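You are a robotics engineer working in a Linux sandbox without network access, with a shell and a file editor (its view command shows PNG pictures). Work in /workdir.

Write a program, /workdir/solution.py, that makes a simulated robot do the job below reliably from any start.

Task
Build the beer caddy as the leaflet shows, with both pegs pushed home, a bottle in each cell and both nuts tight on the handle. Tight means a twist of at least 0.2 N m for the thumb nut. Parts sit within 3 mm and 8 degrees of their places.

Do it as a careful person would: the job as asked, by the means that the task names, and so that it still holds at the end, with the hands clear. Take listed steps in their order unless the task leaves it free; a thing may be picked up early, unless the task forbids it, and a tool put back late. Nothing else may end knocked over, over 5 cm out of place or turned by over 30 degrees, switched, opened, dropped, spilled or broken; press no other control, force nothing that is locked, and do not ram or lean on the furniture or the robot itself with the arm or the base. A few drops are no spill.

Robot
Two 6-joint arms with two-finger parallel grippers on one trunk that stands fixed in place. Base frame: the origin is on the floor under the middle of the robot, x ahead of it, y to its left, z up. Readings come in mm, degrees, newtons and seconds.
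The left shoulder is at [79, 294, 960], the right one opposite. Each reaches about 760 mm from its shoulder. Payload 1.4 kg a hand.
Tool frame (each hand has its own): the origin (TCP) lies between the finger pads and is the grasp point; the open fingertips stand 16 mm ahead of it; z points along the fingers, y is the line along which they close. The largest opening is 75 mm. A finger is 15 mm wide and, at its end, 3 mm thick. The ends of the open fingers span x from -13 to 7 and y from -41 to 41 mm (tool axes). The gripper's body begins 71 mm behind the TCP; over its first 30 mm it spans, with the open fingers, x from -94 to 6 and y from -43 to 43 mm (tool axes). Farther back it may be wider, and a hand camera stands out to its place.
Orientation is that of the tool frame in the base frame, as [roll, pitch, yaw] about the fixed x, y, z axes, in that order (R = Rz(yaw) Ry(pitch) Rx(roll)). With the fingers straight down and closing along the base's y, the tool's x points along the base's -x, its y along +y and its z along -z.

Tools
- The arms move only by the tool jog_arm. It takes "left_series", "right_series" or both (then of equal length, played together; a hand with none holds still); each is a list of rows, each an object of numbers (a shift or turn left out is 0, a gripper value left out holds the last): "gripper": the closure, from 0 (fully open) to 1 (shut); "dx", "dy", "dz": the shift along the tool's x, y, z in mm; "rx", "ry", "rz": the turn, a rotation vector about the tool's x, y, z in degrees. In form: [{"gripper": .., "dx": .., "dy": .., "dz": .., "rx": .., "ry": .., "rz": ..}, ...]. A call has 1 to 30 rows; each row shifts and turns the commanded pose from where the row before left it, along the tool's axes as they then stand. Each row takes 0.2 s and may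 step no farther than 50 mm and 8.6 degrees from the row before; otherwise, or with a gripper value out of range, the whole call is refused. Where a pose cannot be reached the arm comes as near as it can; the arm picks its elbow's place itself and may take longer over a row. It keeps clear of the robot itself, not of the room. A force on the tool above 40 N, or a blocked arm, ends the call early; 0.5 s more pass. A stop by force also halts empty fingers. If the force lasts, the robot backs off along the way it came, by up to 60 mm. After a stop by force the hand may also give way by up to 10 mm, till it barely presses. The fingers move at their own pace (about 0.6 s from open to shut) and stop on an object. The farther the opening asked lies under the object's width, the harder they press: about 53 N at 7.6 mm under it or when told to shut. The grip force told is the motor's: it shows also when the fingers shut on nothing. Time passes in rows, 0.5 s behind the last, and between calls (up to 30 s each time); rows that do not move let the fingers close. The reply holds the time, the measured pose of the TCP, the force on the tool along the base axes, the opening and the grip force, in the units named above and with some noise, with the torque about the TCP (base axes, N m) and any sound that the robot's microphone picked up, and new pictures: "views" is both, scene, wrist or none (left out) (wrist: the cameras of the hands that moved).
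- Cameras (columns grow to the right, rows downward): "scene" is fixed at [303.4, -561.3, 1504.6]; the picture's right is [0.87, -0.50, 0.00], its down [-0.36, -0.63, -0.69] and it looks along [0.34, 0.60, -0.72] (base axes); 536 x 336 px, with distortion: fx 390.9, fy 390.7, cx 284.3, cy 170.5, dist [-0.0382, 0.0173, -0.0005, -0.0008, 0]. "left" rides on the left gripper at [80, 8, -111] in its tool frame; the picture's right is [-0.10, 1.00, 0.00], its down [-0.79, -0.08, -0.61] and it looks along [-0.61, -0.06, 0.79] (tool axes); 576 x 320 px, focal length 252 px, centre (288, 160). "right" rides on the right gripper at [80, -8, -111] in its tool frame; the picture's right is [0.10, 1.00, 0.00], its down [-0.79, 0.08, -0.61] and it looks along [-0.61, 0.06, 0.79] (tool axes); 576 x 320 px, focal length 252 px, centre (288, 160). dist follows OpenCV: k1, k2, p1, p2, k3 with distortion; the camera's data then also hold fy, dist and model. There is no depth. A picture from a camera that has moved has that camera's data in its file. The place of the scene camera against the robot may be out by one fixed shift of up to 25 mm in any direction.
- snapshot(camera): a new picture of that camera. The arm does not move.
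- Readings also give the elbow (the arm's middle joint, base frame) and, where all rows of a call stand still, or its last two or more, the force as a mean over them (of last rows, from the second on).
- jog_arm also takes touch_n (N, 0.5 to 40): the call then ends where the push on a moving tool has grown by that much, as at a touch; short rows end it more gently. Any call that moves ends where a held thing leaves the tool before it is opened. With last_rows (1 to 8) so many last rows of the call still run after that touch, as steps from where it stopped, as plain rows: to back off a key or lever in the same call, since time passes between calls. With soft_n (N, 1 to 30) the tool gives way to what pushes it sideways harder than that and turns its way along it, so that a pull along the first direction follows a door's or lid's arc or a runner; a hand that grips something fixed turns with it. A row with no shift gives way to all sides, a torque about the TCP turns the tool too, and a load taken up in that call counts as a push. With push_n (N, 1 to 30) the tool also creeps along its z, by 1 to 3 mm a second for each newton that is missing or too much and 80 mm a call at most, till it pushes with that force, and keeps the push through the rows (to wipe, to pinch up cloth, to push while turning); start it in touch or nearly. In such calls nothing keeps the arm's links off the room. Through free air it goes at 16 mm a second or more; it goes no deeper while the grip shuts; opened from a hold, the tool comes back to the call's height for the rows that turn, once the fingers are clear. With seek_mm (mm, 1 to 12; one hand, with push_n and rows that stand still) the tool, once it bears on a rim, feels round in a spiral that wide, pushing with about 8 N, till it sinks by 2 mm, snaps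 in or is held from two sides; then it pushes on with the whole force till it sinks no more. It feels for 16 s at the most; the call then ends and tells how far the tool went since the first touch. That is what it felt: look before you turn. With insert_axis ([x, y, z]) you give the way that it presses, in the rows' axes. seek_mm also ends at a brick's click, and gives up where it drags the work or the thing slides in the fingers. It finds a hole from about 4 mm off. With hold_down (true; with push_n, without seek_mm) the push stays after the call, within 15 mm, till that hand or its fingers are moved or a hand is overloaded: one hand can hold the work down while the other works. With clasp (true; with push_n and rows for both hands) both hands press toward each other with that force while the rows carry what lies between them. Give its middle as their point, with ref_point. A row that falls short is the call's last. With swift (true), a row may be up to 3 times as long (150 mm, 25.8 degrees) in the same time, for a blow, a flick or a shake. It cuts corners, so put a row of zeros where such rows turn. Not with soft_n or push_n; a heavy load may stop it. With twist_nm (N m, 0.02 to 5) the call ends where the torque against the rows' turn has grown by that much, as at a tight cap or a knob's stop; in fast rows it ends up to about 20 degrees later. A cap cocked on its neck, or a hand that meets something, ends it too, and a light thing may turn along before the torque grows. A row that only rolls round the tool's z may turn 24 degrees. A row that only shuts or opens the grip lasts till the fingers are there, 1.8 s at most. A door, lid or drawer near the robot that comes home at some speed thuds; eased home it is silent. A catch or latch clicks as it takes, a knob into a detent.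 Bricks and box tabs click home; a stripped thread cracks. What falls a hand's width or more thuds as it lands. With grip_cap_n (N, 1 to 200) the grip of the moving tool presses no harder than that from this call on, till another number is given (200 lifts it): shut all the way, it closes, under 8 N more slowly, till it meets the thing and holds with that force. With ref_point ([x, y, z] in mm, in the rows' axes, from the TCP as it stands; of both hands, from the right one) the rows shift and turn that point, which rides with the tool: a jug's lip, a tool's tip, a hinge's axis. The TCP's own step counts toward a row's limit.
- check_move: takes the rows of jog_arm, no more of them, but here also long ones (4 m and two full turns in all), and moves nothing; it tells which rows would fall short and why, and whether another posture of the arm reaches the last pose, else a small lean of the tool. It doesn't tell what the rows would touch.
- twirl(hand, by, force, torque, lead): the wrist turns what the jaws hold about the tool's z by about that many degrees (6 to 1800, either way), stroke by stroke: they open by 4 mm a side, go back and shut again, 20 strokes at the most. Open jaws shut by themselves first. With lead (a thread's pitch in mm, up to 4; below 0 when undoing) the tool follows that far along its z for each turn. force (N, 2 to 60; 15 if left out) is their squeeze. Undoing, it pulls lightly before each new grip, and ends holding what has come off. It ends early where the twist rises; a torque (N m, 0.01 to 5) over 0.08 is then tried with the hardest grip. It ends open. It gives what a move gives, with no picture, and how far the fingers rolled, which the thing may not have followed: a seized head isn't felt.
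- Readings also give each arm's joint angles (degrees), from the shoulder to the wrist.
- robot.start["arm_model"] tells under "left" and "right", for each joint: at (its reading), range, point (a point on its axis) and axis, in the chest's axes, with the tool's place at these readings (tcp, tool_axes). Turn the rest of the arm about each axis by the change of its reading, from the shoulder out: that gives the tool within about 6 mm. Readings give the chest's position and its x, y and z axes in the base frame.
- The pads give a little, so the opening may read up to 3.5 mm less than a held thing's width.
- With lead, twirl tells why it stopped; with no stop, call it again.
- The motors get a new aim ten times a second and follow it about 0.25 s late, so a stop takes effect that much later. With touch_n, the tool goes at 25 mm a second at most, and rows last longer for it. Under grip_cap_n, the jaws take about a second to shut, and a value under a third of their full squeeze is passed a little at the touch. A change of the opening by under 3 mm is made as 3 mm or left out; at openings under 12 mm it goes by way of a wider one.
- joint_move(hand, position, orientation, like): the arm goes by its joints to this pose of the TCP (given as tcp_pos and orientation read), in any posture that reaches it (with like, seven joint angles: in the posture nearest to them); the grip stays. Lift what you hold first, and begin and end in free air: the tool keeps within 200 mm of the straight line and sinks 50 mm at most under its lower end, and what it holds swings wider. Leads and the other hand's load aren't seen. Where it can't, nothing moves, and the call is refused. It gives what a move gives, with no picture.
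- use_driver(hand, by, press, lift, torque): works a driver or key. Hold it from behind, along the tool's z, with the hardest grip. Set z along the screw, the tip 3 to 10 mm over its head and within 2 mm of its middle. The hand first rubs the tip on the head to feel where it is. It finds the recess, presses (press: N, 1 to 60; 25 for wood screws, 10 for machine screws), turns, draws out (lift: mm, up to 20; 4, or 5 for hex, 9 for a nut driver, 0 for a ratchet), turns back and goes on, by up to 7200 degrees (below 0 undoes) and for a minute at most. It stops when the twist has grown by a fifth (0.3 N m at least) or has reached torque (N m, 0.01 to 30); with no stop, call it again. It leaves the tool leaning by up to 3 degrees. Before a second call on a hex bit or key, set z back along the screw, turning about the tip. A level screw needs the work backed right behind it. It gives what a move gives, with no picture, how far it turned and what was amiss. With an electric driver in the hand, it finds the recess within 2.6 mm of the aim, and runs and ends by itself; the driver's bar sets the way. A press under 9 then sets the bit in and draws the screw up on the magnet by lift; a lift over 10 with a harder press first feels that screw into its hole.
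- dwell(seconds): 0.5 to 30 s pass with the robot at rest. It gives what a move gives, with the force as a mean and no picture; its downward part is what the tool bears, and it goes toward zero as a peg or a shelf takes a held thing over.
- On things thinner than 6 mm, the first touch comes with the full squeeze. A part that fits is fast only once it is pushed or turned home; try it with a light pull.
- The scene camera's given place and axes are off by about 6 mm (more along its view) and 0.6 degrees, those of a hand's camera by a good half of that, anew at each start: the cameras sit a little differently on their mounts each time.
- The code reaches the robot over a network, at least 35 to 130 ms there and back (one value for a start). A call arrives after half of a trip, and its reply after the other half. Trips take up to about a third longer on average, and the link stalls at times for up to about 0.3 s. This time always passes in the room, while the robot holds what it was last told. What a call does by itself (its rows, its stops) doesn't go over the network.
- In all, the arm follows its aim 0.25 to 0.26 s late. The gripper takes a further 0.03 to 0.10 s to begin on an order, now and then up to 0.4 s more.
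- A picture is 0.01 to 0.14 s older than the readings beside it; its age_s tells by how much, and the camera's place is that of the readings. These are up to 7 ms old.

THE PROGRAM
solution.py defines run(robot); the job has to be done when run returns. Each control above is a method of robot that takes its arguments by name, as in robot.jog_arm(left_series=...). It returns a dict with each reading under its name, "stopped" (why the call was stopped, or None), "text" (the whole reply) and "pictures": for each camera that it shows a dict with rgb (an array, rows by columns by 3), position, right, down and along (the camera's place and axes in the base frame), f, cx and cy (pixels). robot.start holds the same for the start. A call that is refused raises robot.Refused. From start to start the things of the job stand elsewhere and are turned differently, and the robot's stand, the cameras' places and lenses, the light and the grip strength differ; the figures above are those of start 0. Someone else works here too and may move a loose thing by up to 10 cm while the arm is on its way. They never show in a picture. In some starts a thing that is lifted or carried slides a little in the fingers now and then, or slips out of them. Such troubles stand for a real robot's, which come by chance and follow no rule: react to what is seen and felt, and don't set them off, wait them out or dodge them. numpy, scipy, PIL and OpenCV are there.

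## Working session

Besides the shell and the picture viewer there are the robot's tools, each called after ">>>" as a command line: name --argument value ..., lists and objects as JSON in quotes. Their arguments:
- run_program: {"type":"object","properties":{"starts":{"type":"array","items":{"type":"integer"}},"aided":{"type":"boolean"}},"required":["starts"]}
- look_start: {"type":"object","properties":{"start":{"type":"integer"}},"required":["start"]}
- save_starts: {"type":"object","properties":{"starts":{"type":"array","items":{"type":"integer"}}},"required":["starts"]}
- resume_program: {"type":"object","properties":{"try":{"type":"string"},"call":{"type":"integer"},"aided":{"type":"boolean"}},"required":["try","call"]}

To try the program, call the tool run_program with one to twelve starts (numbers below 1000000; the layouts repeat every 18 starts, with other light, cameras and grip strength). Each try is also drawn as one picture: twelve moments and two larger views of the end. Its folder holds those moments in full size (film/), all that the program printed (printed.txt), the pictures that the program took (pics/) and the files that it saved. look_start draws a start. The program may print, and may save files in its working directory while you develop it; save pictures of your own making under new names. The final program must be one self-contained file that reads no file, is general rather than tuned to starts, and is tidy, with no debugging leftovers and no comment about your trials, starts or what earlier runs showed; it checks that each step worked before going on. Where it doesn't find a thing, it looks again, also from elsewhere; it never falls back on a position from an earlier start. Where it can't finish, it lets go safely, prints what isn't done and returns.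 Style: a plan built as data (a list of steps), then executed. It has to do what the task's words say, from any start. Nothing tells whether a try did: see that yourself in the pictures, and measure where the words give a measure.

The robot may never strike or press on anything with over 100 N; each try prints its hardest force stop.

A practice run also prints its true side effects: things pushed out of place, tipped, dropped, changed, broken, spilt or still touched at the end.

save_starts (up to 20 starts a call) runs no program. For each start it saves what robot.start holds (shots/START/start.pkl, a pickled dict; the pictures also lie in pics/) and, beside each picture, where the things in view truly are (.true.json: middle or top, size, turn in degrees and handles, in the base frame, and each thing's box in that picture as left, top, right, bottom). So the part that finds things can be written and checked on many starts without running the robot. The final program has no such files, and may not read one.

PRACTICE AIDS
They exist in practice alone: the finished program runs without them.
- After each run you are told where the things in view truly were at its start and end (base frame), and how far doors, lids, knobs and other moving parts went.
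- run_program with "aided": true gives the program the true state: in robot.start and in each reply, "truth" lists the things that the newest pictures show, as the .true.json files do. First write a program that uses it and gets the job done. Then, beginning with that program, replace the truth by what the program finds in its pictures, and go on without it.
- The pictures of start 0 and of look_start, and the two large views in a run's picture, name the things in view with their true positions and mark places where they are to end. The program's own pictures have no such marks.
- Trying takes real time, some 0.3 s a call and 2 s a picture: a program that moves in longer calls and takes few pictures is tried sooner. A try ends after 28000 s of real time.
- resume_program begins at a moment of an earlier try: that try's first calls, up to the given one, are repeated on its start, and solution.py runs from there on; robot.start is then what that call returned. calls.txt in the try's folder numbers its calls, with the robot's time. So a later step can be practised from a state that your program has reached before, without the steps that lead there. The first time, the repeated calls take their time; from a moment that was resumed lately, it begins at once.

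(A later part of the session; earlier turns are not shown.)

>>> run_program --starts '[18,27,29,31,32,34,35,39,25,28,30,33]'

```text
start 18: the program ran to its end; ended at 2113 s after 1346 calls; force stops 0; side effects: none; picture: runs/039_start18/film.png
truly, at the start (base frame, mm): caddy floor middle [545.0, 105.0, 752.0], turned -95.0 degrees; end board middle [595.0, 372.0, 862.0], turned -90.0 degrees; locking peg middle [488.0, -77.0, 749.0], turned -64.0 degrees; side slat middle [360.0, 320.0, 780.0], turned -90.0 degrees; end board middle [595.0, 308.0, 862.0], turned 90.0 degrees; locking peg middle [337.0, -39.0, 749.0], turned -96.0 degrees; side slat middle [412.0, 320.0, 780.0], turned -90.0 degrees; notched divider middle [415.0, -205.0, 780.0], turned 0.0 degrees; forked divider middle [464.0, 320.0, 776.0], turned -90.0 degrees; handle bar middle [408.0, 45.0, 748.0], turned -93.0 degrees; stubby bottle middle [608.0, -130.0, 824.0], turned -159.0 degrees; stubby bottle middle [684.0, 173.0, 824.0], turned 79.0 degrees; stubby bottle middle [772.0, -205.0, 824.0], turned -4.0 degrees; stubby bottle middle [610.0, -219.0, 824.0], turned -113.0 degrees; thumb nut middle [649.0, -59.0, 747.0], turned 141.0 degrees; thumb nut middle [367.0, -151.0, 747.0], turned -162.0 degrees
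truly, at the end (base frame, mm): caddy floor middle [386.0, 71.0, 752.0], turned -62.0 degrees; end board middle [355.0, 129.0, 862.0], turned -62.0 degrees; locking peg middle [346.0, 148.0, 754.0], turned -164.0 degrees; end board middle [416.0, 12.0, 862.0], turned 118.0 degrees; locking peg middle [426.0, -5.0, 754.0], turned -159.0 degrees; side slat middle [329.0, 41.0, 800.0], turned 118.0 degrees; notched divider middle [385.0, 70.0, 792.0], turned 28.0 degrees; handle bar middle [385.0, 71.0, 957.0], turned -62.0 degrees; stubby bottle middle [429.0, 58.0, 848.0], turned 180.0 degrees; stubby bottle middle [373.0, 27.0, 848.0], turned 75.0 degrees; stubby bottle middle [343.0, 83.0, 848.0], turned 38.0 degrees; stubby bottle middle [401.0, 112.0, 848.0], turned -31.0 degrees; thumb nut middle [355.0, 129.0, 972.0], turned 151.0 degrees; thumb nut middle [416.0, 12.0, 972.0], turned -178.0 degrees; white hose middle [385.0, -396.0, 744.0]; hose plug middle [357.0, -527.0, 748.0], turned 3.0 degrees
3: the peg is not where it was
5: the other peg is no longer home
5: the peg sits badly
15: the nut has been moved
15: the nut has been moved
real 2578 cpu 215

start 27: the program ran to its end; ended at 1140 s after 493 calls; force stops 0; side effects: none; picture: runs/039_start27/film.png
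truly, at the start (base frame, mm): caddy floor middle [655.0, -10.0, 752.0], turned -113.0 degrees; end board middle [645.0, 322.0, 862.0], turned -90.0 degrees; locking peg middle [504.0, -74.0, 749.0], turned -61.0 degrees; side slat middle [410.0, 270.0, 780.0], turned -90.0 degrees; end board middle [645.0, 258.0, 862.0], turned 90.0 degrees; locking peg middle [532.0, -203.0, 749.0], turned -111.0 degrees; side slat middle [462.0, 270.0, 780.0], turned -90.0 degrees; notched divider middle [465.0, -255.0, 780.0], turned 0.0 degrees; forked divider middle [514.0, 270.0, 776.0], turned -90.0 degrees; handle bar middle [507.0, 90.0, 748.0], turned 85.0 degrees; stubby bottle middle [618.0, -190.0, 824.0], turned -4.0 degrees; stubby bottle middle [777.0, -252.0, 824.0], turned 40.0 degrees; stubby bottle middle [375.0, -42.0, 824.0], turned 143.0 degrees; stubby bottle middle [663.0, -285.0, 824.0], turned -135.0 degrees; thumb nut middle [444.0, 112.0, 747.0], turned 65.0 degrees; thumb nut middle [373.0, -122.0, 747.0], turned -117.0 degrees
truly, at the end (base frame, mm): caddy floor middle [437.0, 60.0, 752.0], turned -60.0 degrees; end board middle [404.0, 117.0, 863.0], turned -61.0 degrees; locking peg middle [483.0, -21.0, 754.0], turned 19.0 degrees; side slat middle [410.0, 270.0, 780.0], turned -90.0 degrees; end board middle [470.0, 3.0, 862.0], turned 120.0 degrees; locking peg middle [393.0, 137.0, 754.0], turned -141.0 degrees; side slat middle [462.0, 270.0, 780.0], turned -90.0 degrees; notched divider middle [465.0, -255.0, 780.0], turned 0.0 degrees; forked divider middle [514.0, 270.0, 776.0], turned -90.0 degrees; handle bar middle [485.0, 405.0, 748.0], turned -178.0 degrees; stubby bottle middle [406.0, -183.0, 824.0], turned 2.0 degrees;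 stubby bottle middle [777.0, -252.0, 824.0], turned 40.0 degrees; stubby bottle middle [634.0, 397.0, 824.0], turned -160.0 degrees; stubby bottle middle [663.0, -285.0, 824.0], turned -135.0 degrees; thumb nut middle [579.0, 183.0, 747.0], turned 114.0 degrees; thumb nut middle [373.0, -122.0, 747.0], turned -117.0 degrees
4: the caddy's path is not free
5: the peg does not go into its place
5: the other peg is no longer home
5: no way was found to bring the peg to its place
5: no way was found to bring the peg to its place
5: no way was found to bring the peg to its place
5: no way was found to bring the peg to its place
5: no way was found to bring the peg to its place
5: no way was found to bring the peg to its place
GAVE UP at 5
real 5785 cpu 3493

start 29: the program ran to its end; ended at 90 s after 53 calls; force stops 0; side effects: cd end0 is still touched; picture: runs/039_start29/film.png
truly, at the start (base frame, mm): caddy floor middle [602.0, -29.0, 752.0], turned -108.0 degrees; end board middle [595.0, 322.0, 862.0], turned -90.0 degrees; locking peg middle [350.0, -71.0, 749.0], turned -84.0 degrees; side slat middle [360.0, 270.0, 780.0], turned -90.0 degrees; end board middle [595.0, 258.0, 862.0], turned 90.0 degrees; locking peg middle [410.0, -203.0, 749.0], turned -109.0 degrees; side slat middle [412.0, 270.0, 780.0], turned -90.0 degrees; notched divider middle [415.0, -255.0, 780.0], turned 0.0 degrees; forked divider middle [464.0, 270.0, 776.0], turned -90.0 degrees; handle bar middle [457.0, 146.0, 748.0], turned 175.0 degrees; stubby bottle middle [621.0, -197.0, 824.0], turned 109.0 degrees; stubby bottle middle [795.0, -269.0, 824.0], turned -3.0 degrees; stubby bottle middle [369.0, 20.0, 824.0], turned 155.0 degrees; stubby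 bottle middle [586.0, -294.0, 824.0], turned 169.0 degrees; thumb nut middle [355.0, -185.0, 747.0], turned 44.0 degrees; thumb nut middle [458.0, 25.0, 747.0], turned -24.0 degrees
truly, at the end (base frame, mm): caddy floor middle [602.0, -29.0, 752.0], turned -108.0 degrees; end board middle [594.0, 322.0, 868.0], turned -90.0 degrees; locking peg middle [350.0, -71.0, 749.0], turned -84.0 degrees; side slat middle [360.0, 270.0, 780.0], turned -90.0 degrees; end board middle [582.0, -92.0, 862.0], turned 73.0 degrees; locking peg middle [410.0, -203.0, 749.0], turned -109.0 degrees; side slat middle [412.0, 270.0, 780.0], turned -90.0 degrees; notched divider middle [415.0, -255.0, 780.0], turned 0.0 degrees; forked divider middle [464.0, 270.0, 776.0], turned -90.0 degrees; handle bar middle [457.0, 146.0, 748.0], turned 175.0 degrees; stubby bottle middle [621.0, -197.0, 824.0], turned 109.0 degrees; stubby bottle middle [795.0, -269.0, 824.0], turned -3.0 degrees; stubby bottle middle [369.0, 20.0, 824.0], turned 155.0 degrees; stubby bottle middle [586.0, -294.0, 824.0], turned 169.0 degrees; thumb nut middle [355.0, -185.0, 747.0], turned 44.0 degrees; thumb nut middle [458.0, 25.0, 747.0], turned -24.0 degrees
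2: a part has slipped out of the fingers
CRASH IndexError('list index out of range')
real 105 cpu 17

start 31: the program ran to its end; ended at 1771 s after 802 calls; force stops 1, the hardest at 45 N; side effects: none; picture: runs/039_start31/film.png
truly, at the start (base frame, mm): caddy floor middle [561.0, 32.0, 752.0], turned 11.0 degrees; end board middle [545.0, 272.0, 862.0], turned -90.0 degrees; locking peg middle [348.0, -112.0, 749.0], turned -89.0 degrees; side slat middle [310.0, 220.0, 780.0], turned -90.0 degrees; end board middle [545.0, 208.0, 862.0], turned 90.0 degrees; locking peg middle [427.0, -180.0, 749.0], turned -75.0 degrees; side slat middle [362.0, 220.0, 780.0], turned -90.0 degrees; notched divider middle [365.0, -305.0, 780.0], turned 0.0 degrees; forked divider middle [414.0, 220.0, 776.0], turned -90.0 degrees; handle bar middle [353.0, 62.0, 748.0], turned -8.0 degrees; stubby bottle middle [605.0, -178.0, 824.0], turned 133.0 degrees; stubby bottle middle [719.0, -300.0, 824.0], turned 3.0 degrees; stubby bottle middle [518.0, -236.0, 824.0], turned -6.0 degrees; stubby bottle middle [400.0, -36.0, 824.0], turned -170.0 degrees; thumb nut middle [353.0, -353.0, 747.0], turned 119.0 degrees; thumb nut middle [479.0, -168.0, 747.0], turned -154.0 degrees
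truly, at the end (base frame, mm): caddy floor middle [518.0, -226.0, 820.0], turned -111.0 degrees; end board middle [598.0, -327.0, 818.0], turned 69.0 degrees; locking peg middle [486.0, -313.0, 820.0], turned -32.0 degrees; side slat middle [310.0, 220.0, 780.0], turned -90.0 degrees; end board middle [647.0, -205.0, 818.0], turned -111.0 degrees; side slat middle [362.0, 220.0, 780.0], turned -90.0 degrees; notched divider middle [365.0, -305.0, 780.0], turned 0.0 degrees; forked divider middle [414.0, 220.0, 776.0], turned -90.0 degrees; handle bar middle [384.0, 364.0, 748.0], turned 15.0 degrees; stubby bottle middle [562.0, -17.0, 824.0], turned 155.0 degrees; stubby bottle middle [719.0, -300.0, 824.0], turned 3.0 degrees; stubby bottle middle [335.0, -239.0, 824.0], turned 6.0 degrees; stubby bottle middle [659.0, 222.0, 824.0], turned -129.0 degrees; thumb nut middle [353.0, -353.0, 747.0], turned 119.0 degrees; white hose middle [335.0, -496.0, 744.0]; red hose middle [440.0, -496.0, 744.0]
5: the peg sits badly
5: the peg sits badly
5: the other peg is no longer home
5: the other peg is no longer home
5: joint 4 at its end (1 is at the shoulder)
5: stopped in row 11 (right hand): the force on the tool passed its limit at 45 N (the readings are from after the stop)
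5: the end board is not seen at its place
CRASH IndexError('list index out of range')
real 2251 cpu 299

start 32: the program ran to its end; ended at 1775 s after 805 calls; force stops 0; side effects: none; picture: runs/039_start32/film.png
truly, at the start (base frame, mm): caddy floor middle [536.0, 63.0, 752.0], turned -110.0 degrees; end board middle [545.0, 322.0, 862.0], turned -90.0 degrees; locking peg middle [476.0, -199.0, 749.0], turned -106.0 degrees; side slat middle [310.0, 270.0, 780.0], turned -90.0 degrees; end board middle [545.0, 258.0, 862.0], turned 90.0 degrees; locking peg middle [380.0, -136.0, 749.0], turned -92.0 degrees; side slat middle [362.0, 270.0, 780.0], turned -90.0 degrees; notched divider middle [365.0, -255.0, 780.0], turned 0.0 degrees; forked divider middle [414.0, 270.0, 776.0], turned -90.0 degrees; handle bar middle [343.0, 32.0, 748.0], turned 98.0 degrees; stubby bottle middle [586.0, -159.0, 824.0], turned -157.0 degrees; stubby bottle middle [298.0, -171.0, 824.0], turned 51.0 degrees; stubby bottle middle [426.0, -311.0, 824.0], turned -85.0 degrees; stubby bottle middle [685.0, -241.0, 824.0], turned -65.0 degrees; thumb nut middle [547.0, -281.0, 747.0], turned -154.0 degrees; thumb nut middle [502.0, -297.0, 747.0], turned 173.0 degrees
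truly, at the end (base frame, mm): caddy floor middle [350.0, 22.0, 752.0], turned -57.0 degrees; end board middle [314.0, 77.0, 863.0], turned -57.0 degrees; locking peg middle [302.0, 96.0, 754.0], turned -158.0 degrees; side slat middle [310.0, 270.0, 780.0], turned -90.0 degrees; end board middle [386.0, -33.0, 862.0], turned 123.0 degrees; locking peg middle [403.0, -62.0, 753.0], turned -162.0 degrees; side slat middle [362.0, 270.0, 780.0], turned -90.0 degrees; notched divider middle [365.0, -255.0, 780.0], turned 0.0 degrees; forked divider middle [414.0, 270.0, 776.0], turned -90.0 degrees; handle bar middle [462.0, 400.0, 748.0], turned -166.0 degrees; stubby bottle middle [546.0, 53.0, 824.0], turned -126.0 degrees; stubby bottle middle [523.0, 138.0, 824.0], turned 94.0 degrees; stubby bottle middle [386.0, -178.0, 824.0], turned -65.0 degrees; stubby bottle middle [685.0, -241.0, 824.0], turned -65.0 degrees; thumb nut middle [547.0, -281.0, 747.0], turned -154.0 degrees; thumb nut middle [502.0, -297.0, 747.0], turned 173.0 degrees
3: the peg is not seen at its place
5: the peg sits badly
5: the peg sits badly
5: the other peg is no longer home
5: the other peg is no longer home
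5: the peg is not seen at its place
5: the peg is not seen at its place
5: the other peg is no longer home
5: no way was found to bring the peg to its place
GAVE UP at 5
real 3822 cpu 1307

start 34: the simulator could not run this start; take another

start 35: the program ran to its end; ended at 1971 s after 885 calls; force stops 0; side effects: none; picture: runs/039_start35/film.png
truly, at the start (base frame, mm): caddy floor middle [488.0, 101.0, 752.0], turned -43.0 degrees; end board middle [545.0, 372.0, 862.0], turned -90.0 degrees; locking peg middle [402.0, -82.0, 749.0], turned -93.0 degrees; side slat middle [310.0, 320.0, 780.0], turned -90.0 degrees; end board middle [545.0, 308.0, 862.0], turned 90.0 degrees; locking peg middle [347.0, -80.0, 749.0], turned -90.0 degrees; side slat middle [362.0, 320.0, 780.0], turned -90.0 degrees; notched divider middle [365.0, -205.0, 780.0], turned 0.0 degrees; forked divider middle [414.0, 320.0, 776.0], turned -90.0 degrees; handle bar middle [325.0, 56.0, 748.0], turned 87.0 degrees; stubby bottle middle [625.0, -79.0, 824.0], turned -37.0 degrees; stubby bottle middle [599.0, -182.0, 824.0], turned -94.0 degrees; stubby bottle middle [488.0, -91.0, 824.0], turned -71.0 degrees; stubby bottle middle [476.0, -231.0, 824.0], turned -99.0 degrees; thumb nut middle [434.0, -165.0, 747.0], turned 113.0 degrees; thumb nut middle [282.0, -162.0, 747.0], turned 82.0 degrees
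truly, at the end (base frame, mm): caddy floor middle [489.0, 11.0, 752.0], turned 87.0 degrees; end board middle [485.0, -55.0, 863.0], turned 87.0 degrees; locking peg middle [494.0, 118.0, 752.0], turned 26.0 degrees; side slat middle [310.0, 320.0, 780.0], turned -90.0 degrees; end board middle [492.0, 76.0, 862.0], turned -93.0 degrees; locking peg middle [639.0, -81.0, 749.0], turned 28.0 degrees; side slat middle [362.0, 320.0, 780.0], turned -90.0 degrees; notched divider middle [365.0, -205.0, 780.0], turned 0.0 degrees; forked divider middle [414.0, 320.0, 776.0], turned -90.0 degrees; handle bar middle [438.0, 458.0, 748.0], turned -172.0 degrees; stubby bottle middle [537.0, 127.0, 824.0], turned -30.0 degrees; stubby bottle middle [598.0, 30.0, 824.0], turned -74.0 degrees; stubby bottle middle [589.0, 184.0, 824.0], turned -46.0 degrees; stubby bottle middle [473.0, 183.0, 824.0], turned -70.0 degrees; thumb nut middle [351.0, -128.0, 747.0], turned 108.0 degrees; thumb nut middle [282.0, -162.0, 747.0], turned 82.0 degrees
5: the peg sits badly
5: the peg sits badly
5: the peg sits badly
5: the peg sits badly
5: the peg sits badly
5: the peg sits badly
5: joint 6 at its end (1 is at the shoulder)
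5: the end board is not seen at its place
GAVE UP at 5
real 2328 cpu 293

start 39: the program ran to its end; ended at 1860 s after 1170 calls; force stops 0; side effects: none; picture: runs/039_start39/film.png
truly, at the start (base frame, mm): caddy floor middle [495.0, 50.0, 752.0], turned -156.0 degrees; end board middle [545.0, 322.0, 862.0], turned -90.0 degrees; locking peg middle [430.0, -194.0, 749.0], turned -113.0 degrees; side slat middle [310.0, 270.0, 780.0], turned -90.0 degrees; end board middle [545.0, 258.0, 862.0], turned 90.0 degrees; locking peg middle [408.0, -114.0, 749.0], turned -86.0 degrees; side slat middle [362.0, 270.0, 780.0], turned -90.0 degrees; notched divider middle [365.0, -255.0, 780.0], turned 0.0 degrees; forked divider middle [414.0, 270.0, 776.0], turned -90.0 degrees; handle bar middle [337.0, 79.0, 748.0], turned -88.0 degrees; stubby bottle middle [607.0, -161.0, 824.0], turned 74.0 degrees; stubby bottle middle [580.0, -282.0, 824.0], turned 100.0 degrees; stubby bottle middle [516.0, -113.0, 824.0], turned -138.0 degrees; stubby bottle middle [499.0, -202.0, 824.0], turned 94.0 degrees; thumb nut middle [315.0, -149.0, 747.0], turned 165.0 degrees; thumb nut middle [317.0, -312.0, 747.0], turned 44.0 degrees
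truly, at the end (base frame, mm): caddy floor middle [353.0, 40.0, 752.0], turned 125.0 degrees; end board middle [392.0, -13.0, 862.0], turned 125.0 degrees; locking peg middle [304.0, 109.0, 754.0], turned -151.0 degrees; side slat middle [406.0, 77.0, 800.0], turned -54.0 degrees; end board middle [315.0, 94.0, 862.0], turned -55.0 degrees; locking peg middle [403.0, -30.0, 754.0], turned 42.0 degrees; side slat middle [301.0, 3.0, 800.0], turned -54.0 degrees; notched divider middle [354.0, 40.0, 792.0], turned 36.0 degrees; handle bar middle [353.0, 40.0, 957.0], turned -54.0 degrees; stubby bottle middle [345.0, -4.0, 848.0], turned 45.0 degrees; stubby bottle middle [310.0, 47.0, 848.0], turned -165.0 degrees; stubby bottle middle [397.0, 35.0, 848.0], turned -130.0 degrees; stubby bottle middle [360.0, 82.0, 848.0], turned -176.0 degrees; thumb nut middle [392.0, -13.0, 972.0], turned 143.0 degrees; thumb nut middle [315.0, 93.0, 972.0], turned 113.0 degrees; white hose middle [335.0, -446.0, 744.0]
real 2249 cpu 164

start 25: the simulator could not run this start; take another

start 28: the program ran to its end; ended at 2005 s after 1247 calls; force stops 0; side effects: none; picture: runs/039_start28/film.png
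truly, at the start (base frame, mm): caddy floor middle [468.0, 171.0, 752.0], turned 75.0 degrees; end board middle [495.0, 422.0, 862.0], turned -90.0 degrees; locking peg middle [355.0, -23.0, 749.0], turned -89.0 degrees; side slat middle [260.0, 370.0, 780.0], turned -90.0 degrees; end board middle [495.0, 358.0, 862.0], turned 90.0 degrees; locking peg middle [296.0, -62.0, 749.0], turned -77.0 degrees; side slat middle [312.0, 370.0, 780.0], turned -90.0 degrees; notched divider middle [315.0, -155.0, 780.0], turned 0.0 degrees; forked divider middle [364.0, 370.0, 776.0], turned -90.0 degrees; handle bar middle [294.0, 199.0, 748.0], turned -69.0 degrees; stubby bottle middle [566.0, -8.0, 824.0], turned -113.0 degrees; stubby bottle middle [568.0, -161.0, 824.0], turned 109.0 degrees; stubby bottle middle [433.0, -64.0, 824.0], turned 134.0 degrees; stubby bottle middle [263.0, 56.0, 824.0], turned 158.0 degrees; thumb nut middle [332.0, -207.0, 747.0], turned 75.0 degrees; thumb nut middle [243.0, -119.0, 747.0], turned 136.0 degrees
truly, at the end (base frame, mm): caddy floor middle [351.0, 76.0, 752.0], turned -54.0 degrees; end board middle [390.0, 23.0, 863.0], turned 126.0 degrees; locking peg middle [401.0, 7.0, 754.0], turned -138.0 degrees; side slat middle [299.0, 39.0, 800.0], turned 126.0 degrees; end board middle [313.0, 130.0, 863.0], turned -54.0 degrees; locking peg middle [301.0, 146.0, 754.0], turned 28.0 degrees; side slat middle [403.0, 114.0, 800.0], turned 126.0 degrees; handle bar middle [351.0, 77.0, 957.0], turned -55.0 degrees; stubby bottle middle [343.0, 34.0, 848.0], turned -106.0 degrees; stubby bottle middle [395.0, 69.0, 848.0], turned 102.0 degrees; stubby bottle middle [360.0, 120.0, 848.0], turned 155.0 degrees; stubby bottle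 middle [307.0, 83.0, 848.0], turned 179.0 degrees; thumb nut middle [313.0, 129.0, 972.0], turned 64.0 degrees; thumb nut middle [389.0, 23.0, 972.0], turned 102.0 degrees; white hose middle [285.0, -346.0, 744.0]; hose plug middle [257.0, -477.0, 748.0], turned 3.0 degrees
real 2348 cpu 179

start 30: the program ran to its end; ended at 2162 s after 1306 calls; force stops 0; side effects: none; picture: runs/039_start30/film.png
truly, at the start (base frame, mm): caddy floor middle [576.0, 173.0, 752.0], turned 92.0 degrees; end board middle [545.0, 422.0, 862.0], turned -90.0 degrees; locking peg middle [455.0, 37.0, 749.0], turned -77.0 degrees; side slat middle [310.0, 370.0, 780.0], turned -90.0 degrees; end board middle [545.0, 358.0, 862.0], turned 90.0 degrees; locking peg middle [368.0, -100.0, 749.0], turned -121.0 degrees; side slat middle [362.0, 370.0, 780.0], turned -90.0 degrees; notched divider middle [365.0, -155.0, 780.0], turned 0.0 degrees; forked divider middle [414.0, 370.0, 776.0], turned -90.0 degrees; handle bar middle [296.0, 200.0, 748.0], turned -114.0 degrees; stubby bottle middle [406.0, 175.0, 824.0], turned 148.0 degrees; stubby bottle middle [560.0, -175.0, 824.0], turned 98.0 degrees; stubby bottle middle [384.0, -205.0, 824.0], turned 106.0 degrees; stubby bottle middle [537.0, -47.0, 824.0], turned -121.0 degrees; thumb nut middle [316.0, 2.0, 747.0], turned 7.0 degrees; thumb nut middle [406.0, 85.0, 747.0], turned 21.0 degrees
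truly, at the end (base frame, mm): caddy floor middle [342.0, 102.0, 752.0], turned -60.0 degrees; end board middle [375.0, 46.0, 863.0], turned 120.0 degrees; locking peg middle [385.0, 29.0, 754.0], turned 24.0 degrees; side slat middle [397.0, 135.0, 800.0], turned 120.0 degrees; end board middle [308.0, 159.0, 863.0], turned -60.0 degrees; locking peg middle [299.0, 176.0, 754.0], turned -144.0 degrees; side slat middle [286.0, 70.0, 800.0], turned 120.0 degrees; notched divider middle [342.0, 102.0, 792.0], turned 30.0 degrees; forked divider middle [342.0, 102.0, 796.0], turned 120.0 degrees; handle bar middle [342.0, 102.0, 957.0], turned 120.0 degrees; stubby bottle middle [354.0, 146.0, 848.0], turned 131.0 degrees; stubby bottle middle [298.0, 114.0, 848.0], turned 153.0 degrees; stubby bottle middle [330.0, 59.0, 848.0], turned 137.0 degrees; stubby bottle middle [386.0, 92.0, 848.0], turned -153.0 degrees; thumb nut middle [375.0, 46.0, 972.0], turned -16.0 degrees; thumb nut middle [309.0, 158.0, 972.0], turned -9.0 degrees
0: there is no place to which the handle can be moved
5: the peg is not seen at its place
real 2508 cpu 216

start 33: the program ran to its end; ended at 2418 s after 1474 calls; force stops 0; side effects: none; picture: runs/039_start33/film.png
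truly, at the start (base frame, mm): caddy floor middle [526.0, -38.0, 752.0], turned -92.0 degrees; end board middle [545.0, 272.0, 862.0], turned -90.0 degrees; locking peg middle [403.0, -199.0, 749.0], turned -89.0 degrees; side slat middle [310.0, 220.0, 780.0], turned -90.0 degrees; end board middle [545.0, 208.0, 862.0], turned 90.0 degrees; locking peg middle [362.0, -220.0, 749.0], turned -81.0 degrees; side slat middle [362.0, 220.0, 780.0], turned -90.0 degrees; notched divider middle [365.0, -305.0, 780.0], turned 0.0 degrees; forked divider middle [414.0, 220.0, 776.0], turned -90.0 degrees; handle bar middle [391.0, 111.0, 748.0], turned -1.0 degrees; stubby bottle middle [605.0, 125.0, 824.0], turned -128.0 degrees; stubby bottle middle [582.0, -271.0, 824.0], turned 179.0 degrees; stubby bottle middle [483.0, -191.0, 824.0], turned 144.0 degrees; stubby bottle middle [365.0, -92.0, 824.0], turned -117.0 degrees; thumb nut middle [446.0, -265.0, 747.0], turned -107.0 degrees; thumb nut middle [283.0, -58.0, 747.0], turned 129.0 degrees
truly, at the end (base frame, mm): caddy floor middle [349.0, 4.0, 752.0], turned 125.0 degrees; end board middle [387.0, -50.0, 863.0], turned 125.0 degrees; locking peg middle [300.0, 75.0, 754.0], turned 43.0 degrees; side slat middle [403.0, 41.0, 800.0], turned -55.0 degrees; end board middle [312.0, 58.0, 863.0], turned -55.0 degrees; locking peg middle [398.0, -66.0, 754.0], turned 41.0 degrees; side slat middle [297.0, -33.0, 800.0], turned -55.0 degrees; notched divider middle [349.0, 4.0, 792.0], turned 35.0 degrees; handle bar middle [350.0, 4.0, 957.0], turned -55.0 degrees; stubby bottle middle [393.0, -3.0, 848.0], turned -168.0 degrees; stubby bottle middle [307.0, 11.0, 848.0], turned -122.0 degrees; stubby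 bottle middle [340.0, -39.0, 848.0], turned 164.0 degrees; stubby bottle middle [357.0, 48.0, 848.0], turned -100.0 degrees; thumb nut middle [387.0, -50.0, 972.0], turned -123.0 degrees; thumb nut middle [312.0, 57.0, 972.0], turned 49.0 degrees; white hose middle [335.0, -496.0, 744.0]
3: the peg sits badly
5: the other peg is no longer home
5: the other peg is no longer home
11: stopped in row 5 (left hand): the held thing left the tool
real 2995 cpu 296
```

```bash
cd /workdir; for s in 18 35 31; do echo "#### $s"; grep -E "sits peg|^TROUBLE|fit .*peg|lead_in|press |slide |leave .*peg|step [2345] " runs/039_start$s/log.txt | sed -n '/step 2 /,/step 5 /p' | sed -E 's/np\.float64//g; s/array//g; s/ +/ /g' | grep -vE "goal [123][0-9]\.|lead_in" | cut -c1-120 | head -52; done
```

```text
#### 18
== state 84 t=140.6 step 2 True
TROUBLE 3 Changed('the peg is not where it was') add>fetch>take>grasp>confirm
[147 257s] fit ('right', 'peg')
 press 163 rows 7 goal -1.5 f 0.5 -> togo -0.6 off [0. 0.2 0.4] turn [-0. -0.1 0.1] F [-2. -2.8 0.3]
 press 164 rows 3 goal -0.5 f 2.0 -> togo -0.9 off [0. 0.1 0.6] turn [ 0.2 -0. -0.1] F [-2.2 -2.8 0.3]
[165 294s] leave ('right', 'peg')
 sits peg [ 0.74 24.19 0.5 26.54] [-0.01 0.46 0.26] [ 6.25 0.07 -0.31]
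== state 170 t=297.6 step 3 True
[170 298s] slide (([460., 98., 740.]), -164)
[187 344s] slide (([402., 96., 740.]), 116)
== state 203 t=372.6 step 4 True
[250 455s] fit ('right', 'peg')
 press 266 rows 7 goal -1.5 f 0.5 -> togo -0.2 off [ 0. -1.1 0.5] turn [-0.1 -0.1 -0.1] F [ 3.1 -0.2 -1.2]
 press 267 rows 3 goal -0.5 f 2.0 -> togo -0.7 off [ 0. -0.8 0.6] turn [-0.1 -0. -0.1] F [ 2.9 -2. -0.9]
[268 491s] leave ('right', 'peg')
 sits peg [ 0.75 11.84 0.65 30.33] [ 0.35 0.33 -0.12] [ 2.41 -0.24 -0.26]
 sits peg [0.51 6.73 0. 0. ] [ 3.34 -0.42 0.35] [ 0.4 -0.29 -0.34]
 sits peg [ 0.31 24.2 0. 0. ] [1.1 0. 0. ] [0. 0. 0.]
 sits peg [ 0.71 35.52 0. 0. ] [ 4.84 0.18 -0.1 ] [-3.92 0.99 -0.13]
[283 514s] slide (([402., 65., 740.]), -158)
[299 560s] slide (([402., 59., 740.]), 118)
TROUBLE 5 Changed('the other peg is no longer home') lock
 sits peg [0 0 0 0] [-4.81 -0.21 -0.09] [ 3.89 -0.97 -0.13]
 sits peg [ 0. 0. 0.17 35.7 ] [-1.1 0. 0. ] [0. 0. 0.]
 sits peg [ 0.72 16.45 0.49 34.65] [-9.57 -0.61 -0.58] [-10.38 -2.11 0.52]
[340 632s] fit ('right', 'peg')
 press 364 rows 5 goal 9.3 f 0.5 -> togo 9.3 off [ 0. -1.1 1.6] turn [-0.2 0.3 0.2] F [ 1.7 -2.5 2.1]
 press 365 rows 6 goal -1.5 f 0.5 -> togo 1.7 off [ 0. -1.3 1.8] turn [-0.5 0.2 0.1] F [ 2.9 -2.1 0.6]
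 press 366 rows 3 goal -0.5 f 2.0 -> togo -3.7 off [ 0. -0.3 1.2] turn [-0.3 -0.2 0.3] F [ 2.1 -2.5 2.4]
[367 690s] leave ('right', 'peg')
 sits peg [ 0.68 11.76 0.58 30.85] [-2.85 -0.13 -0.67] [-1.4 -0.37 0.36]
 sits peg [ 0.81 13.74 0.51 38.59] [-3.52 -0.56 -0.72] [-3.45 -1.35 0.25]
 sits peg [ 0.65 20.33 0.66 36.65] [-4.07 -0.45 -0.51] [-1.8 -1.3 -0.37]
TROUBLE 5 Changed('the peg sits badly') lock>add
 sits peg [ 0.69 16.58 0.65 29.37] [-3.71 -0.69 -0.61] [-1.49 -1.55 -1.08]
 sits peg [ 0.72 14.38 0.56 43.83] [-3.31 -0.66 -0.83] [-2.09 -1.5 0.07]
 sits peg [ 0.73 13.91 0.55 28.33] [-3.64 -0.36 -0.63] [-1.76 -1.25 0.19]
[408 757s] fit ('right', 'peg')
 press 422 rows 8 goal -1.5 f 0.5 -> togo 0.2 off [0. 0.4 1.4] turn [ 0.4 -0.2 -0.2] F [ 1. -0.4 -0.7]
 press 423 rows 3 goal -0.5 f 2.0 -> togo -0.1 off [0. 0.5 1.2] turn [ 0.2 -0.2 0. ] F [ 0.1 -3. 0.8]
[424 782s] leave ('right', 'peg')
 sits peg [ 0.8 12.94 0.62 29.73] [-0.33 0.19 -0.3 ] [ 0.05 -0.55 -0.24]
 sits peg [0 0 0 0] [-0.55 -0.17 0.19] [-1.78 0.98 -0.37]
 sits peg [ 0.46 27.73 0. 0. ] [ 2.39 0.22 -0.37] [-7.88 0.76 0.08]
 sits peg [ 0.63 43.93 0.55 20.19] [ 1.79 -0.04 -0.41] [-9.96 0.52 -0.54]
== state 441 t=815.5 step 5 True
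#### 35
== state 107 t=225.2 step 2 True
[170 348s] fit ('right', 'peg')
 press 186 rows 7 goal -1.5 f 0.5 -> togo -0.2 off [ 0. -0.5 -0.1] turn [-0. -0.1 -0. ] F [-2.5 -1.9 1.7]
 press 187 rows 3 goal -0.5 f 2.0 -> togo -0.7 off [ 0. -0.5 0.7] turn [-0. -0.1 -0. ] F [-0.9 -2.9 0.1]
[188 382s] leave ('right', 'peg')
 sits peg [ 0.79 16.47 0.74 18.71] [ 0.16 -0.37 -0.5 ] [ 0.35 -0.72 0.6 ]
== state 193 t=387.6 step 3 True
[193 388s] slide (([400., 113., 740.]), -167)
[226 458s] slide (([350., 48., 740.]), 127)
== state 242 t=488.6 step 4 True
[365 717s] fit ('right', 'peg')
 press 385 rows 5 goal 8.9 f 0.5 -> togo 15.3 off [ 0. -0.5 -1.9] turn [-0.2 0.6 -0.7] F [ 3.9 -1.8 -1. ]
 press 388 rows 5 goal 2.7 f 0.5 -> togo 7.9 off [ 0. -0.7 -1.9] turn [-0.1 0.4 -0.6] F [ 3.5 -1.7 -1. ]
 press 389 rows 22 goal 5.9 f 1.3 -> togo 6.1 off [ 0. 0.6 -1.6] turn [ 0.5 0.2 -0.2] F [ 2.8 -0.6 -1.7]
 press 390 rows 22 goal 4.1 f 1.6 -> togo 3.0 off [ 0. 2.6 -1.8] turn [ 0.6 0.2 -0.1] F [ 2.5 0.1 -2.4]
 press 391 rows 4 goal -1.5 f 0.5 -> togo 2.4 off [ 0. 1. -2.] turn [ 0.1 0.4 -0.4] F [ 2.9 -1.2 -0.8]
 press 392 rows 22 goal 0.4 f 1.3 -> togo 0.4 off [ 0. 2.9 -1.8] turn [ 0.6 0.3 -0.5] F [ 3.1 -1.8 -3.3]
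 press 393 rows 3 goal -0.5 f 2.0 -> togo -0.9 off [ 0. 3.1 -2.4] turn [ 0.6 -0. -0.4] F [ 2.3 -1. -0.3]
[394 796s] leave ('right', 'peg')
 sits peg [ 0. 0. 0.21 29.58] [0. 0. 0.] [0. 0. 0.]
 sits peg [ 0.1 16.43 0.14 18.11] [-1.1 0. 0. ] [0. 0. 0.]
 sits peg [ 0.7 12.7 0.52 41.78] [-24.85 0.32 -0.2 ] [-5.7 -0.6 -0.66]
TROUBLE 5 Changed('the peg sits badly') lock>add
 sits peg [ 0.62 12.67 0.54 42.21] [-24.69 0.48 -0.37] [-5.17 -0.76 -0.56]
 sits peg [ 0.1 16.86 0.16 16.07] [-1.1 0. 0. ] [0. 0. 0.]
 sits peg [ 0.63 29.81 0.52 21.3 ] [-25.41 0.48 -1.28] [ 4.83 -3.15 -0.89]
[440 906s] fit ('right', 'peg')
 press 458 rows 5 goal 6.7 f 0.5 -> togo 10.8 off [ 0. -1.1 -1.8] turn [-0. 0.8 -0.6] F [ 3.6 -1.5 -1.1]
 press 459 rows 22 goal 8.8 f 1.3 -> togo 9.8 off [ 0. -0.2 -2.6] turn [ 0.1 0.4 -0.4] F [ 3. -0.3 0.1]
 press 460 rows 22 goal 7.8 f 1.6 -> togo 6.0 off [ 0. 1.5 -2.1] turn [ 0.2 0.3 -0.2] F [ 0.1 -1.5 -3.3]
 press 461 rows 5 goal -1.5 f 0.5 -> togo 3.8 off [ 0. 0.1 -1.9] turn [ 0.1 0.5 -0.6] F [ 2.9 -1.1 -1.9]
 press 462 rows 22 goal 1.8 f 1.3 -> togo 1.9 off [ 0. 1.2 -2.6] turn [ 0.6 0.2 -0.3] F [ 3.4 -0.9 0. ]
 press 463 rows 3 goal -0.5 f 2.0 -> togo -3.8 off [ 0. 0.1 -2. ] turn [0.1 0.2 0.5] F [ 3.8 -1. -1.9]
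[464 963s] leave ('right', 'peg')
 sits peg [ 0. 0. 0.22 29.82] [0. 0. 0.] [0. 0. 0.]
 sits peg [ 0.18 16.21 0.29 27.36] [-1.1 0. 0. ] [0. 0. 0.]
 sits peg [ 0.65 18.02 0.52 32.62] [-23.5 0.49 -0.82] [-6.62 -1.72 -0.65]
TROUBLE 5 Changed('the peg sits badly') lock>add
 sits peg [ 0.75 14.99 0.63 27.88] [-23.97 0.29 -1.69] [-2.73 -4.06 -1.53]
 sits peg [ 0.09 9.57 0.16 35.83] [-1.1 0. 0. ] [0. 0. 0.]
 sits peg [ 0.56 20.34 0.46 34.32] [-23.99 0.05 -1.31] [-4.99 -2.56 -0.68]
[504 1041s] fit ('right', 'peg')
 press 524 rows 5 goal 2.9 f 0.5 -> togo 8.8 off [ 0. -0.8 -2.5] turn [-0.1 0.6 -0.7] F [ 0.7 -1.2 0.2]
 press 525 rows 22 goal 6.8 f 1.3 -> togo 7.7 off [ 0. 1.1 -3.2] turn [ 0.4 0.2 -0.2] F [1.4 0. 0.2]
 press 526 rows 22 goal 5.7 f 1.6 -> togo 5.9 off [ 0. -0.1 -2.1] turn [ 0.3 -0.1 -0.4] F [ 2.3 -0.2 -1.7]
 press 527 rows 22 goal 3.9 f 1.9 -> togo 0.6 off [ 0. 0.7 -2.5] turn [ 0.3 0. -0.5] F [ 2.5 -0.6 -1.1]
 press 528 rows 3 goal -0.5 f 2.0 -> togo -1.4 off [ 0. 0.8 -2.4] turn [ 0.2 0. -0.1] F [ 0.9 -1.7 -2.3]
[529 1101s] leave ('right', 'peg')
 sits peg [ 0. 0. 0.23 26.17] [0. 0. 0.] [0. 0. 0.]
 sits peg [ 0.1 15.24 0.12 27.13] [-1.1 0. 0. ] [0. 0. 0.]
 sits peg [ 0.63 19.13 0.66 35.81] [-25.92 0.4 -1.25] [ 1.77 -2.35 -0.54]
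TROUBLE 5 Changed('the peg sits badly') lock>add
#### 31
== state 82 t=155.6 step 2 True
[126 232s] fit ('right', 'peg')
 press 140 rows 7 goal -1.5 f 0.5 -> togo 0.1 off [0. 0.4 0.8] turn [-0.1 -0.3 -0. ] F [-3.3 -0.7 1.7]
 press 141 rows 3 goal -0.5 f 2.0 -> togo -0.6 off [0. 0.5 1. ] turn [ 0. 0. -0.] F [-4.8 -1.4 2.1]
[142 267s] leave ('right', 'peg')
 sits peg [ 0.68 18.92 0.58 23.55] [-0.55 0.19 -0.58] [ 0.92 -0.91 -0.22]
== state 147 t=271.2 step 3 True
[201 383s] slide (([350., -0., 740.]), 127)
== state 216 t=411.9 step 4 True
[279 512s] fit ('right', 'peg')
 press 302 rows 5 goal 7.6 f 0.5 -> togo 14.0 off [ 0. 1. -2.5] turn [0.1 0.7 0. ] F [ 2.2 -2.5 -1.4]
 press 305 rows 5 goal 1.6 f 0.5 -> togo 6.9 off [ 0. -0.4 -2.8] turn [ 0.2 0.4 -0.1] F [ 3.7 -1.9 -0.7]
 press 306 rows 22 goal 4.9 f 1.3 -> togo 4.8 off [ 0. 2.4 -3.6] turn [ 0.7 -0. 0.4] F [ 1. -1.9 0.5]
 press 307 rows 5 goal -1.5 f 0.5 -> togo 3.8 off [ 0. 1.3 -2.7] turn [0.5 0.3 0.1] F [ 2.6 -1.4 -0.7]
 press 308 rows 22 goal 1.8 f 1.3 -> togo 2.8 off [ 0. 1.5 -3.1] turn [0.6 0.3 0.1] F [ 1.8 -1.4 -0.1]
 press 309 rows 22 goal 0.8 f 1.6 -> togo 0.9 off [ 0. 2.3 -2.8] turn [0.8 0. 0. ] F [ 2.3 -1.5 -1.9]
 press 310 rows 3 goal -0.5 f 2.0 -> togo 0.4 off [ 0. 1.8 -2.7] turn [0.8 0. 0. ] F [ 3.4 -1.3 -2.4]
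[311 601s] leave ('right', 'peg')
 sits peg [ 0. 0. 0.24 29.86] [0. 0. 0.] [0. 0. 0.]
 sits peg [ 0.08 15.67 0.2 29.81] [-1.1 0. 0. ] [0. 0. 0.]
 sits peg [ 0.72 21.8 0.57 44.24] [-22.93 -0.39 -1.16] [ 1.86 -2.38 0.2 ]
TROUBLE 5 Changed('the peg sits badly') lock>add
 sits peg [ 0.8 22.09 0.64 42.24] [-23. -0.59 -1.33] [ 1.6 -3.91 0.19]
 sits peg [ 0.28 4.87 0.1 46.04] [-1.1 0. 0. ] [0. 0. 0.]
 sits peg [ 0.23 5.66 0.47 33.01] [-23.56 0.09 -0.18] [-0.15 -0.84 -0.32]
[351 686s] fit ('right', 'peg')
 press 371 rows 5 goal 7.9 f 0.5 -> togo 13.1 off [ 0. -1.2 -2.8] turn [-0.1 0.5 -0.1] F [ 2.7 -1.2 -0.9]
 press 373 rows 22 goal 9.4 f 1.6 -> togo 8.8 off [ 0. 1.5 -2.9] turn [0.8 0. 0.3] F [ 3.9 -0.1 -2.8]
 press 374 rows 5 goal 0.8 f 0.5 -> togo 6.9 off [ 0. -0.2 -3. ] turn [-0. 0.5 -0.2] F [ 2.1 -1.1 -2.3]
 press 375 rows 22 goal 4.9 f 1.3 -> togo 4.7 off [ 0. 2.6 -3.6] turn [ 1. -0.1 -0.1] F [-0.2 -1.4 -0.4]
 press 376 rows 5 goal -1.5 f 0.5 -> togo 3.3 off [ 0. 0.3 -3. ] turn [ 0.2 0.3 -0.1] F [ 2.1 -1.2 -0.7]
 press 377 rows 22 goal 1.3 f 1.3 -> togo 2.0 off [ 0. 1.2 -3.3] turn [ 0.5 0.1 -0. ] F [ 1.3 -2. 0. ]
 press 378 rows 22 goal 0.0 f 1.6 -> togo -1.9 off [ 0. 1.9 -3.3] turn [ 0.6 -0.2 0. ] F [ 2.5 -1.2 -2.6]
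 press 379 rows 3 goal -0.5 f 2.0 -> togo -1.7 off [ 0. 1.6 -3.3] turn [ 0.5 -0.2 -0. ] F [ 1.6 -1.2 -1.7]
[380 760s] leave ('right', 'peg')
 sits peg [ 0.07 8.95 0.19 30.26] [0. 0. 0.] [0. 0. 0.]
 sits peg [ 0.11 8.24 0.11 22.82] [-1.1 0. 0. ] [0. 0. 0.]
 sits peg [ 0.64 23.33 0.49 28.21] [-25.7 -0.04 -0.75] [-3.85 -1.1 0.84]
TROUBLE 5 Changed('the peg sits badly') lock>add
 sits peg [ 0.73 22.22 0.55 27.36] [-24.9 -0.17 -1.4 ] [-3.79 -1.56 1.15]
 sits peg [ 0.13 19.48 0.08 19.18] [-1.1 0. 0. ] [0. 0. 0.]
 sits peg [ 0.58 24.39 0.61 21.24] [-25.11 -0.23 -1.35] [ 0.29 -2.59 -0.14]
[421 848s] fit ('right', 'peg')
 press 440 rows 5 goal 6.4 f 0.5 -> togo 13.9 off [ 0. 8. -2.5] turn [1.3 0.5 0. ] F [ 1.7 -2.5 -1.5]
 press 445 rows 22 goal 9.4 f 2.5 -> togo 10.4 off [ 0. 10.3 -2.6] turn [ 2. 0.1 -0. ] F [ 1.8 -2.3 -1.8]
 press 478 rows 5 goal 9.1 f 0.5 -> togo 15.2 off [ 0. -0.3 -5.6] turn [-0.4 0.7 0. ] F [ 0.9 -0.7 -3. ]
 press 480 rows 5 goal 4.9 f 0.5 -> togo 11.7 off [ 0. 1.2 -5.4] turn [-0. 0.6 0.2] F [ 2.3 -1.6 -2.9]
 press 481 rows 22 goal 9.7 f 1.3 -> togo 9.2 off [ 0. 6. -5.8] turn [0.9 0. 0.3] F [-0.3 -0.6 -2.8]
 press 482 rows 5 goal 1.2 f 0.5 -> togo 7.2 off [ 0. -0.2 -4.8] turn [-0.2 0.7 0. ] F [ 1.3 -1.2 -3. ]
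 press 483 rows 22 goal 5.2 f 1.3 -> togo 4.6 off [ 0. 5. -4.2] turn [ 0.8 -0. 0.1] F [-0.2 -0.8 -2.2]
 press 484 rows 5 goal -1.5 f 0.5 -> togo 4.3 off [ 0. 1.6 -4.9] turn [-0.2 0.5 -0.2] F [ 2.5 -1.6 -3.2]
 press 485 rows 22 goal 2.3 f 1.3 -> togo 2.3 off [ 0. 6. -5.5] turn [ 0.9 -0. 0.2] F [ 0. -0.4 -1.3]
```

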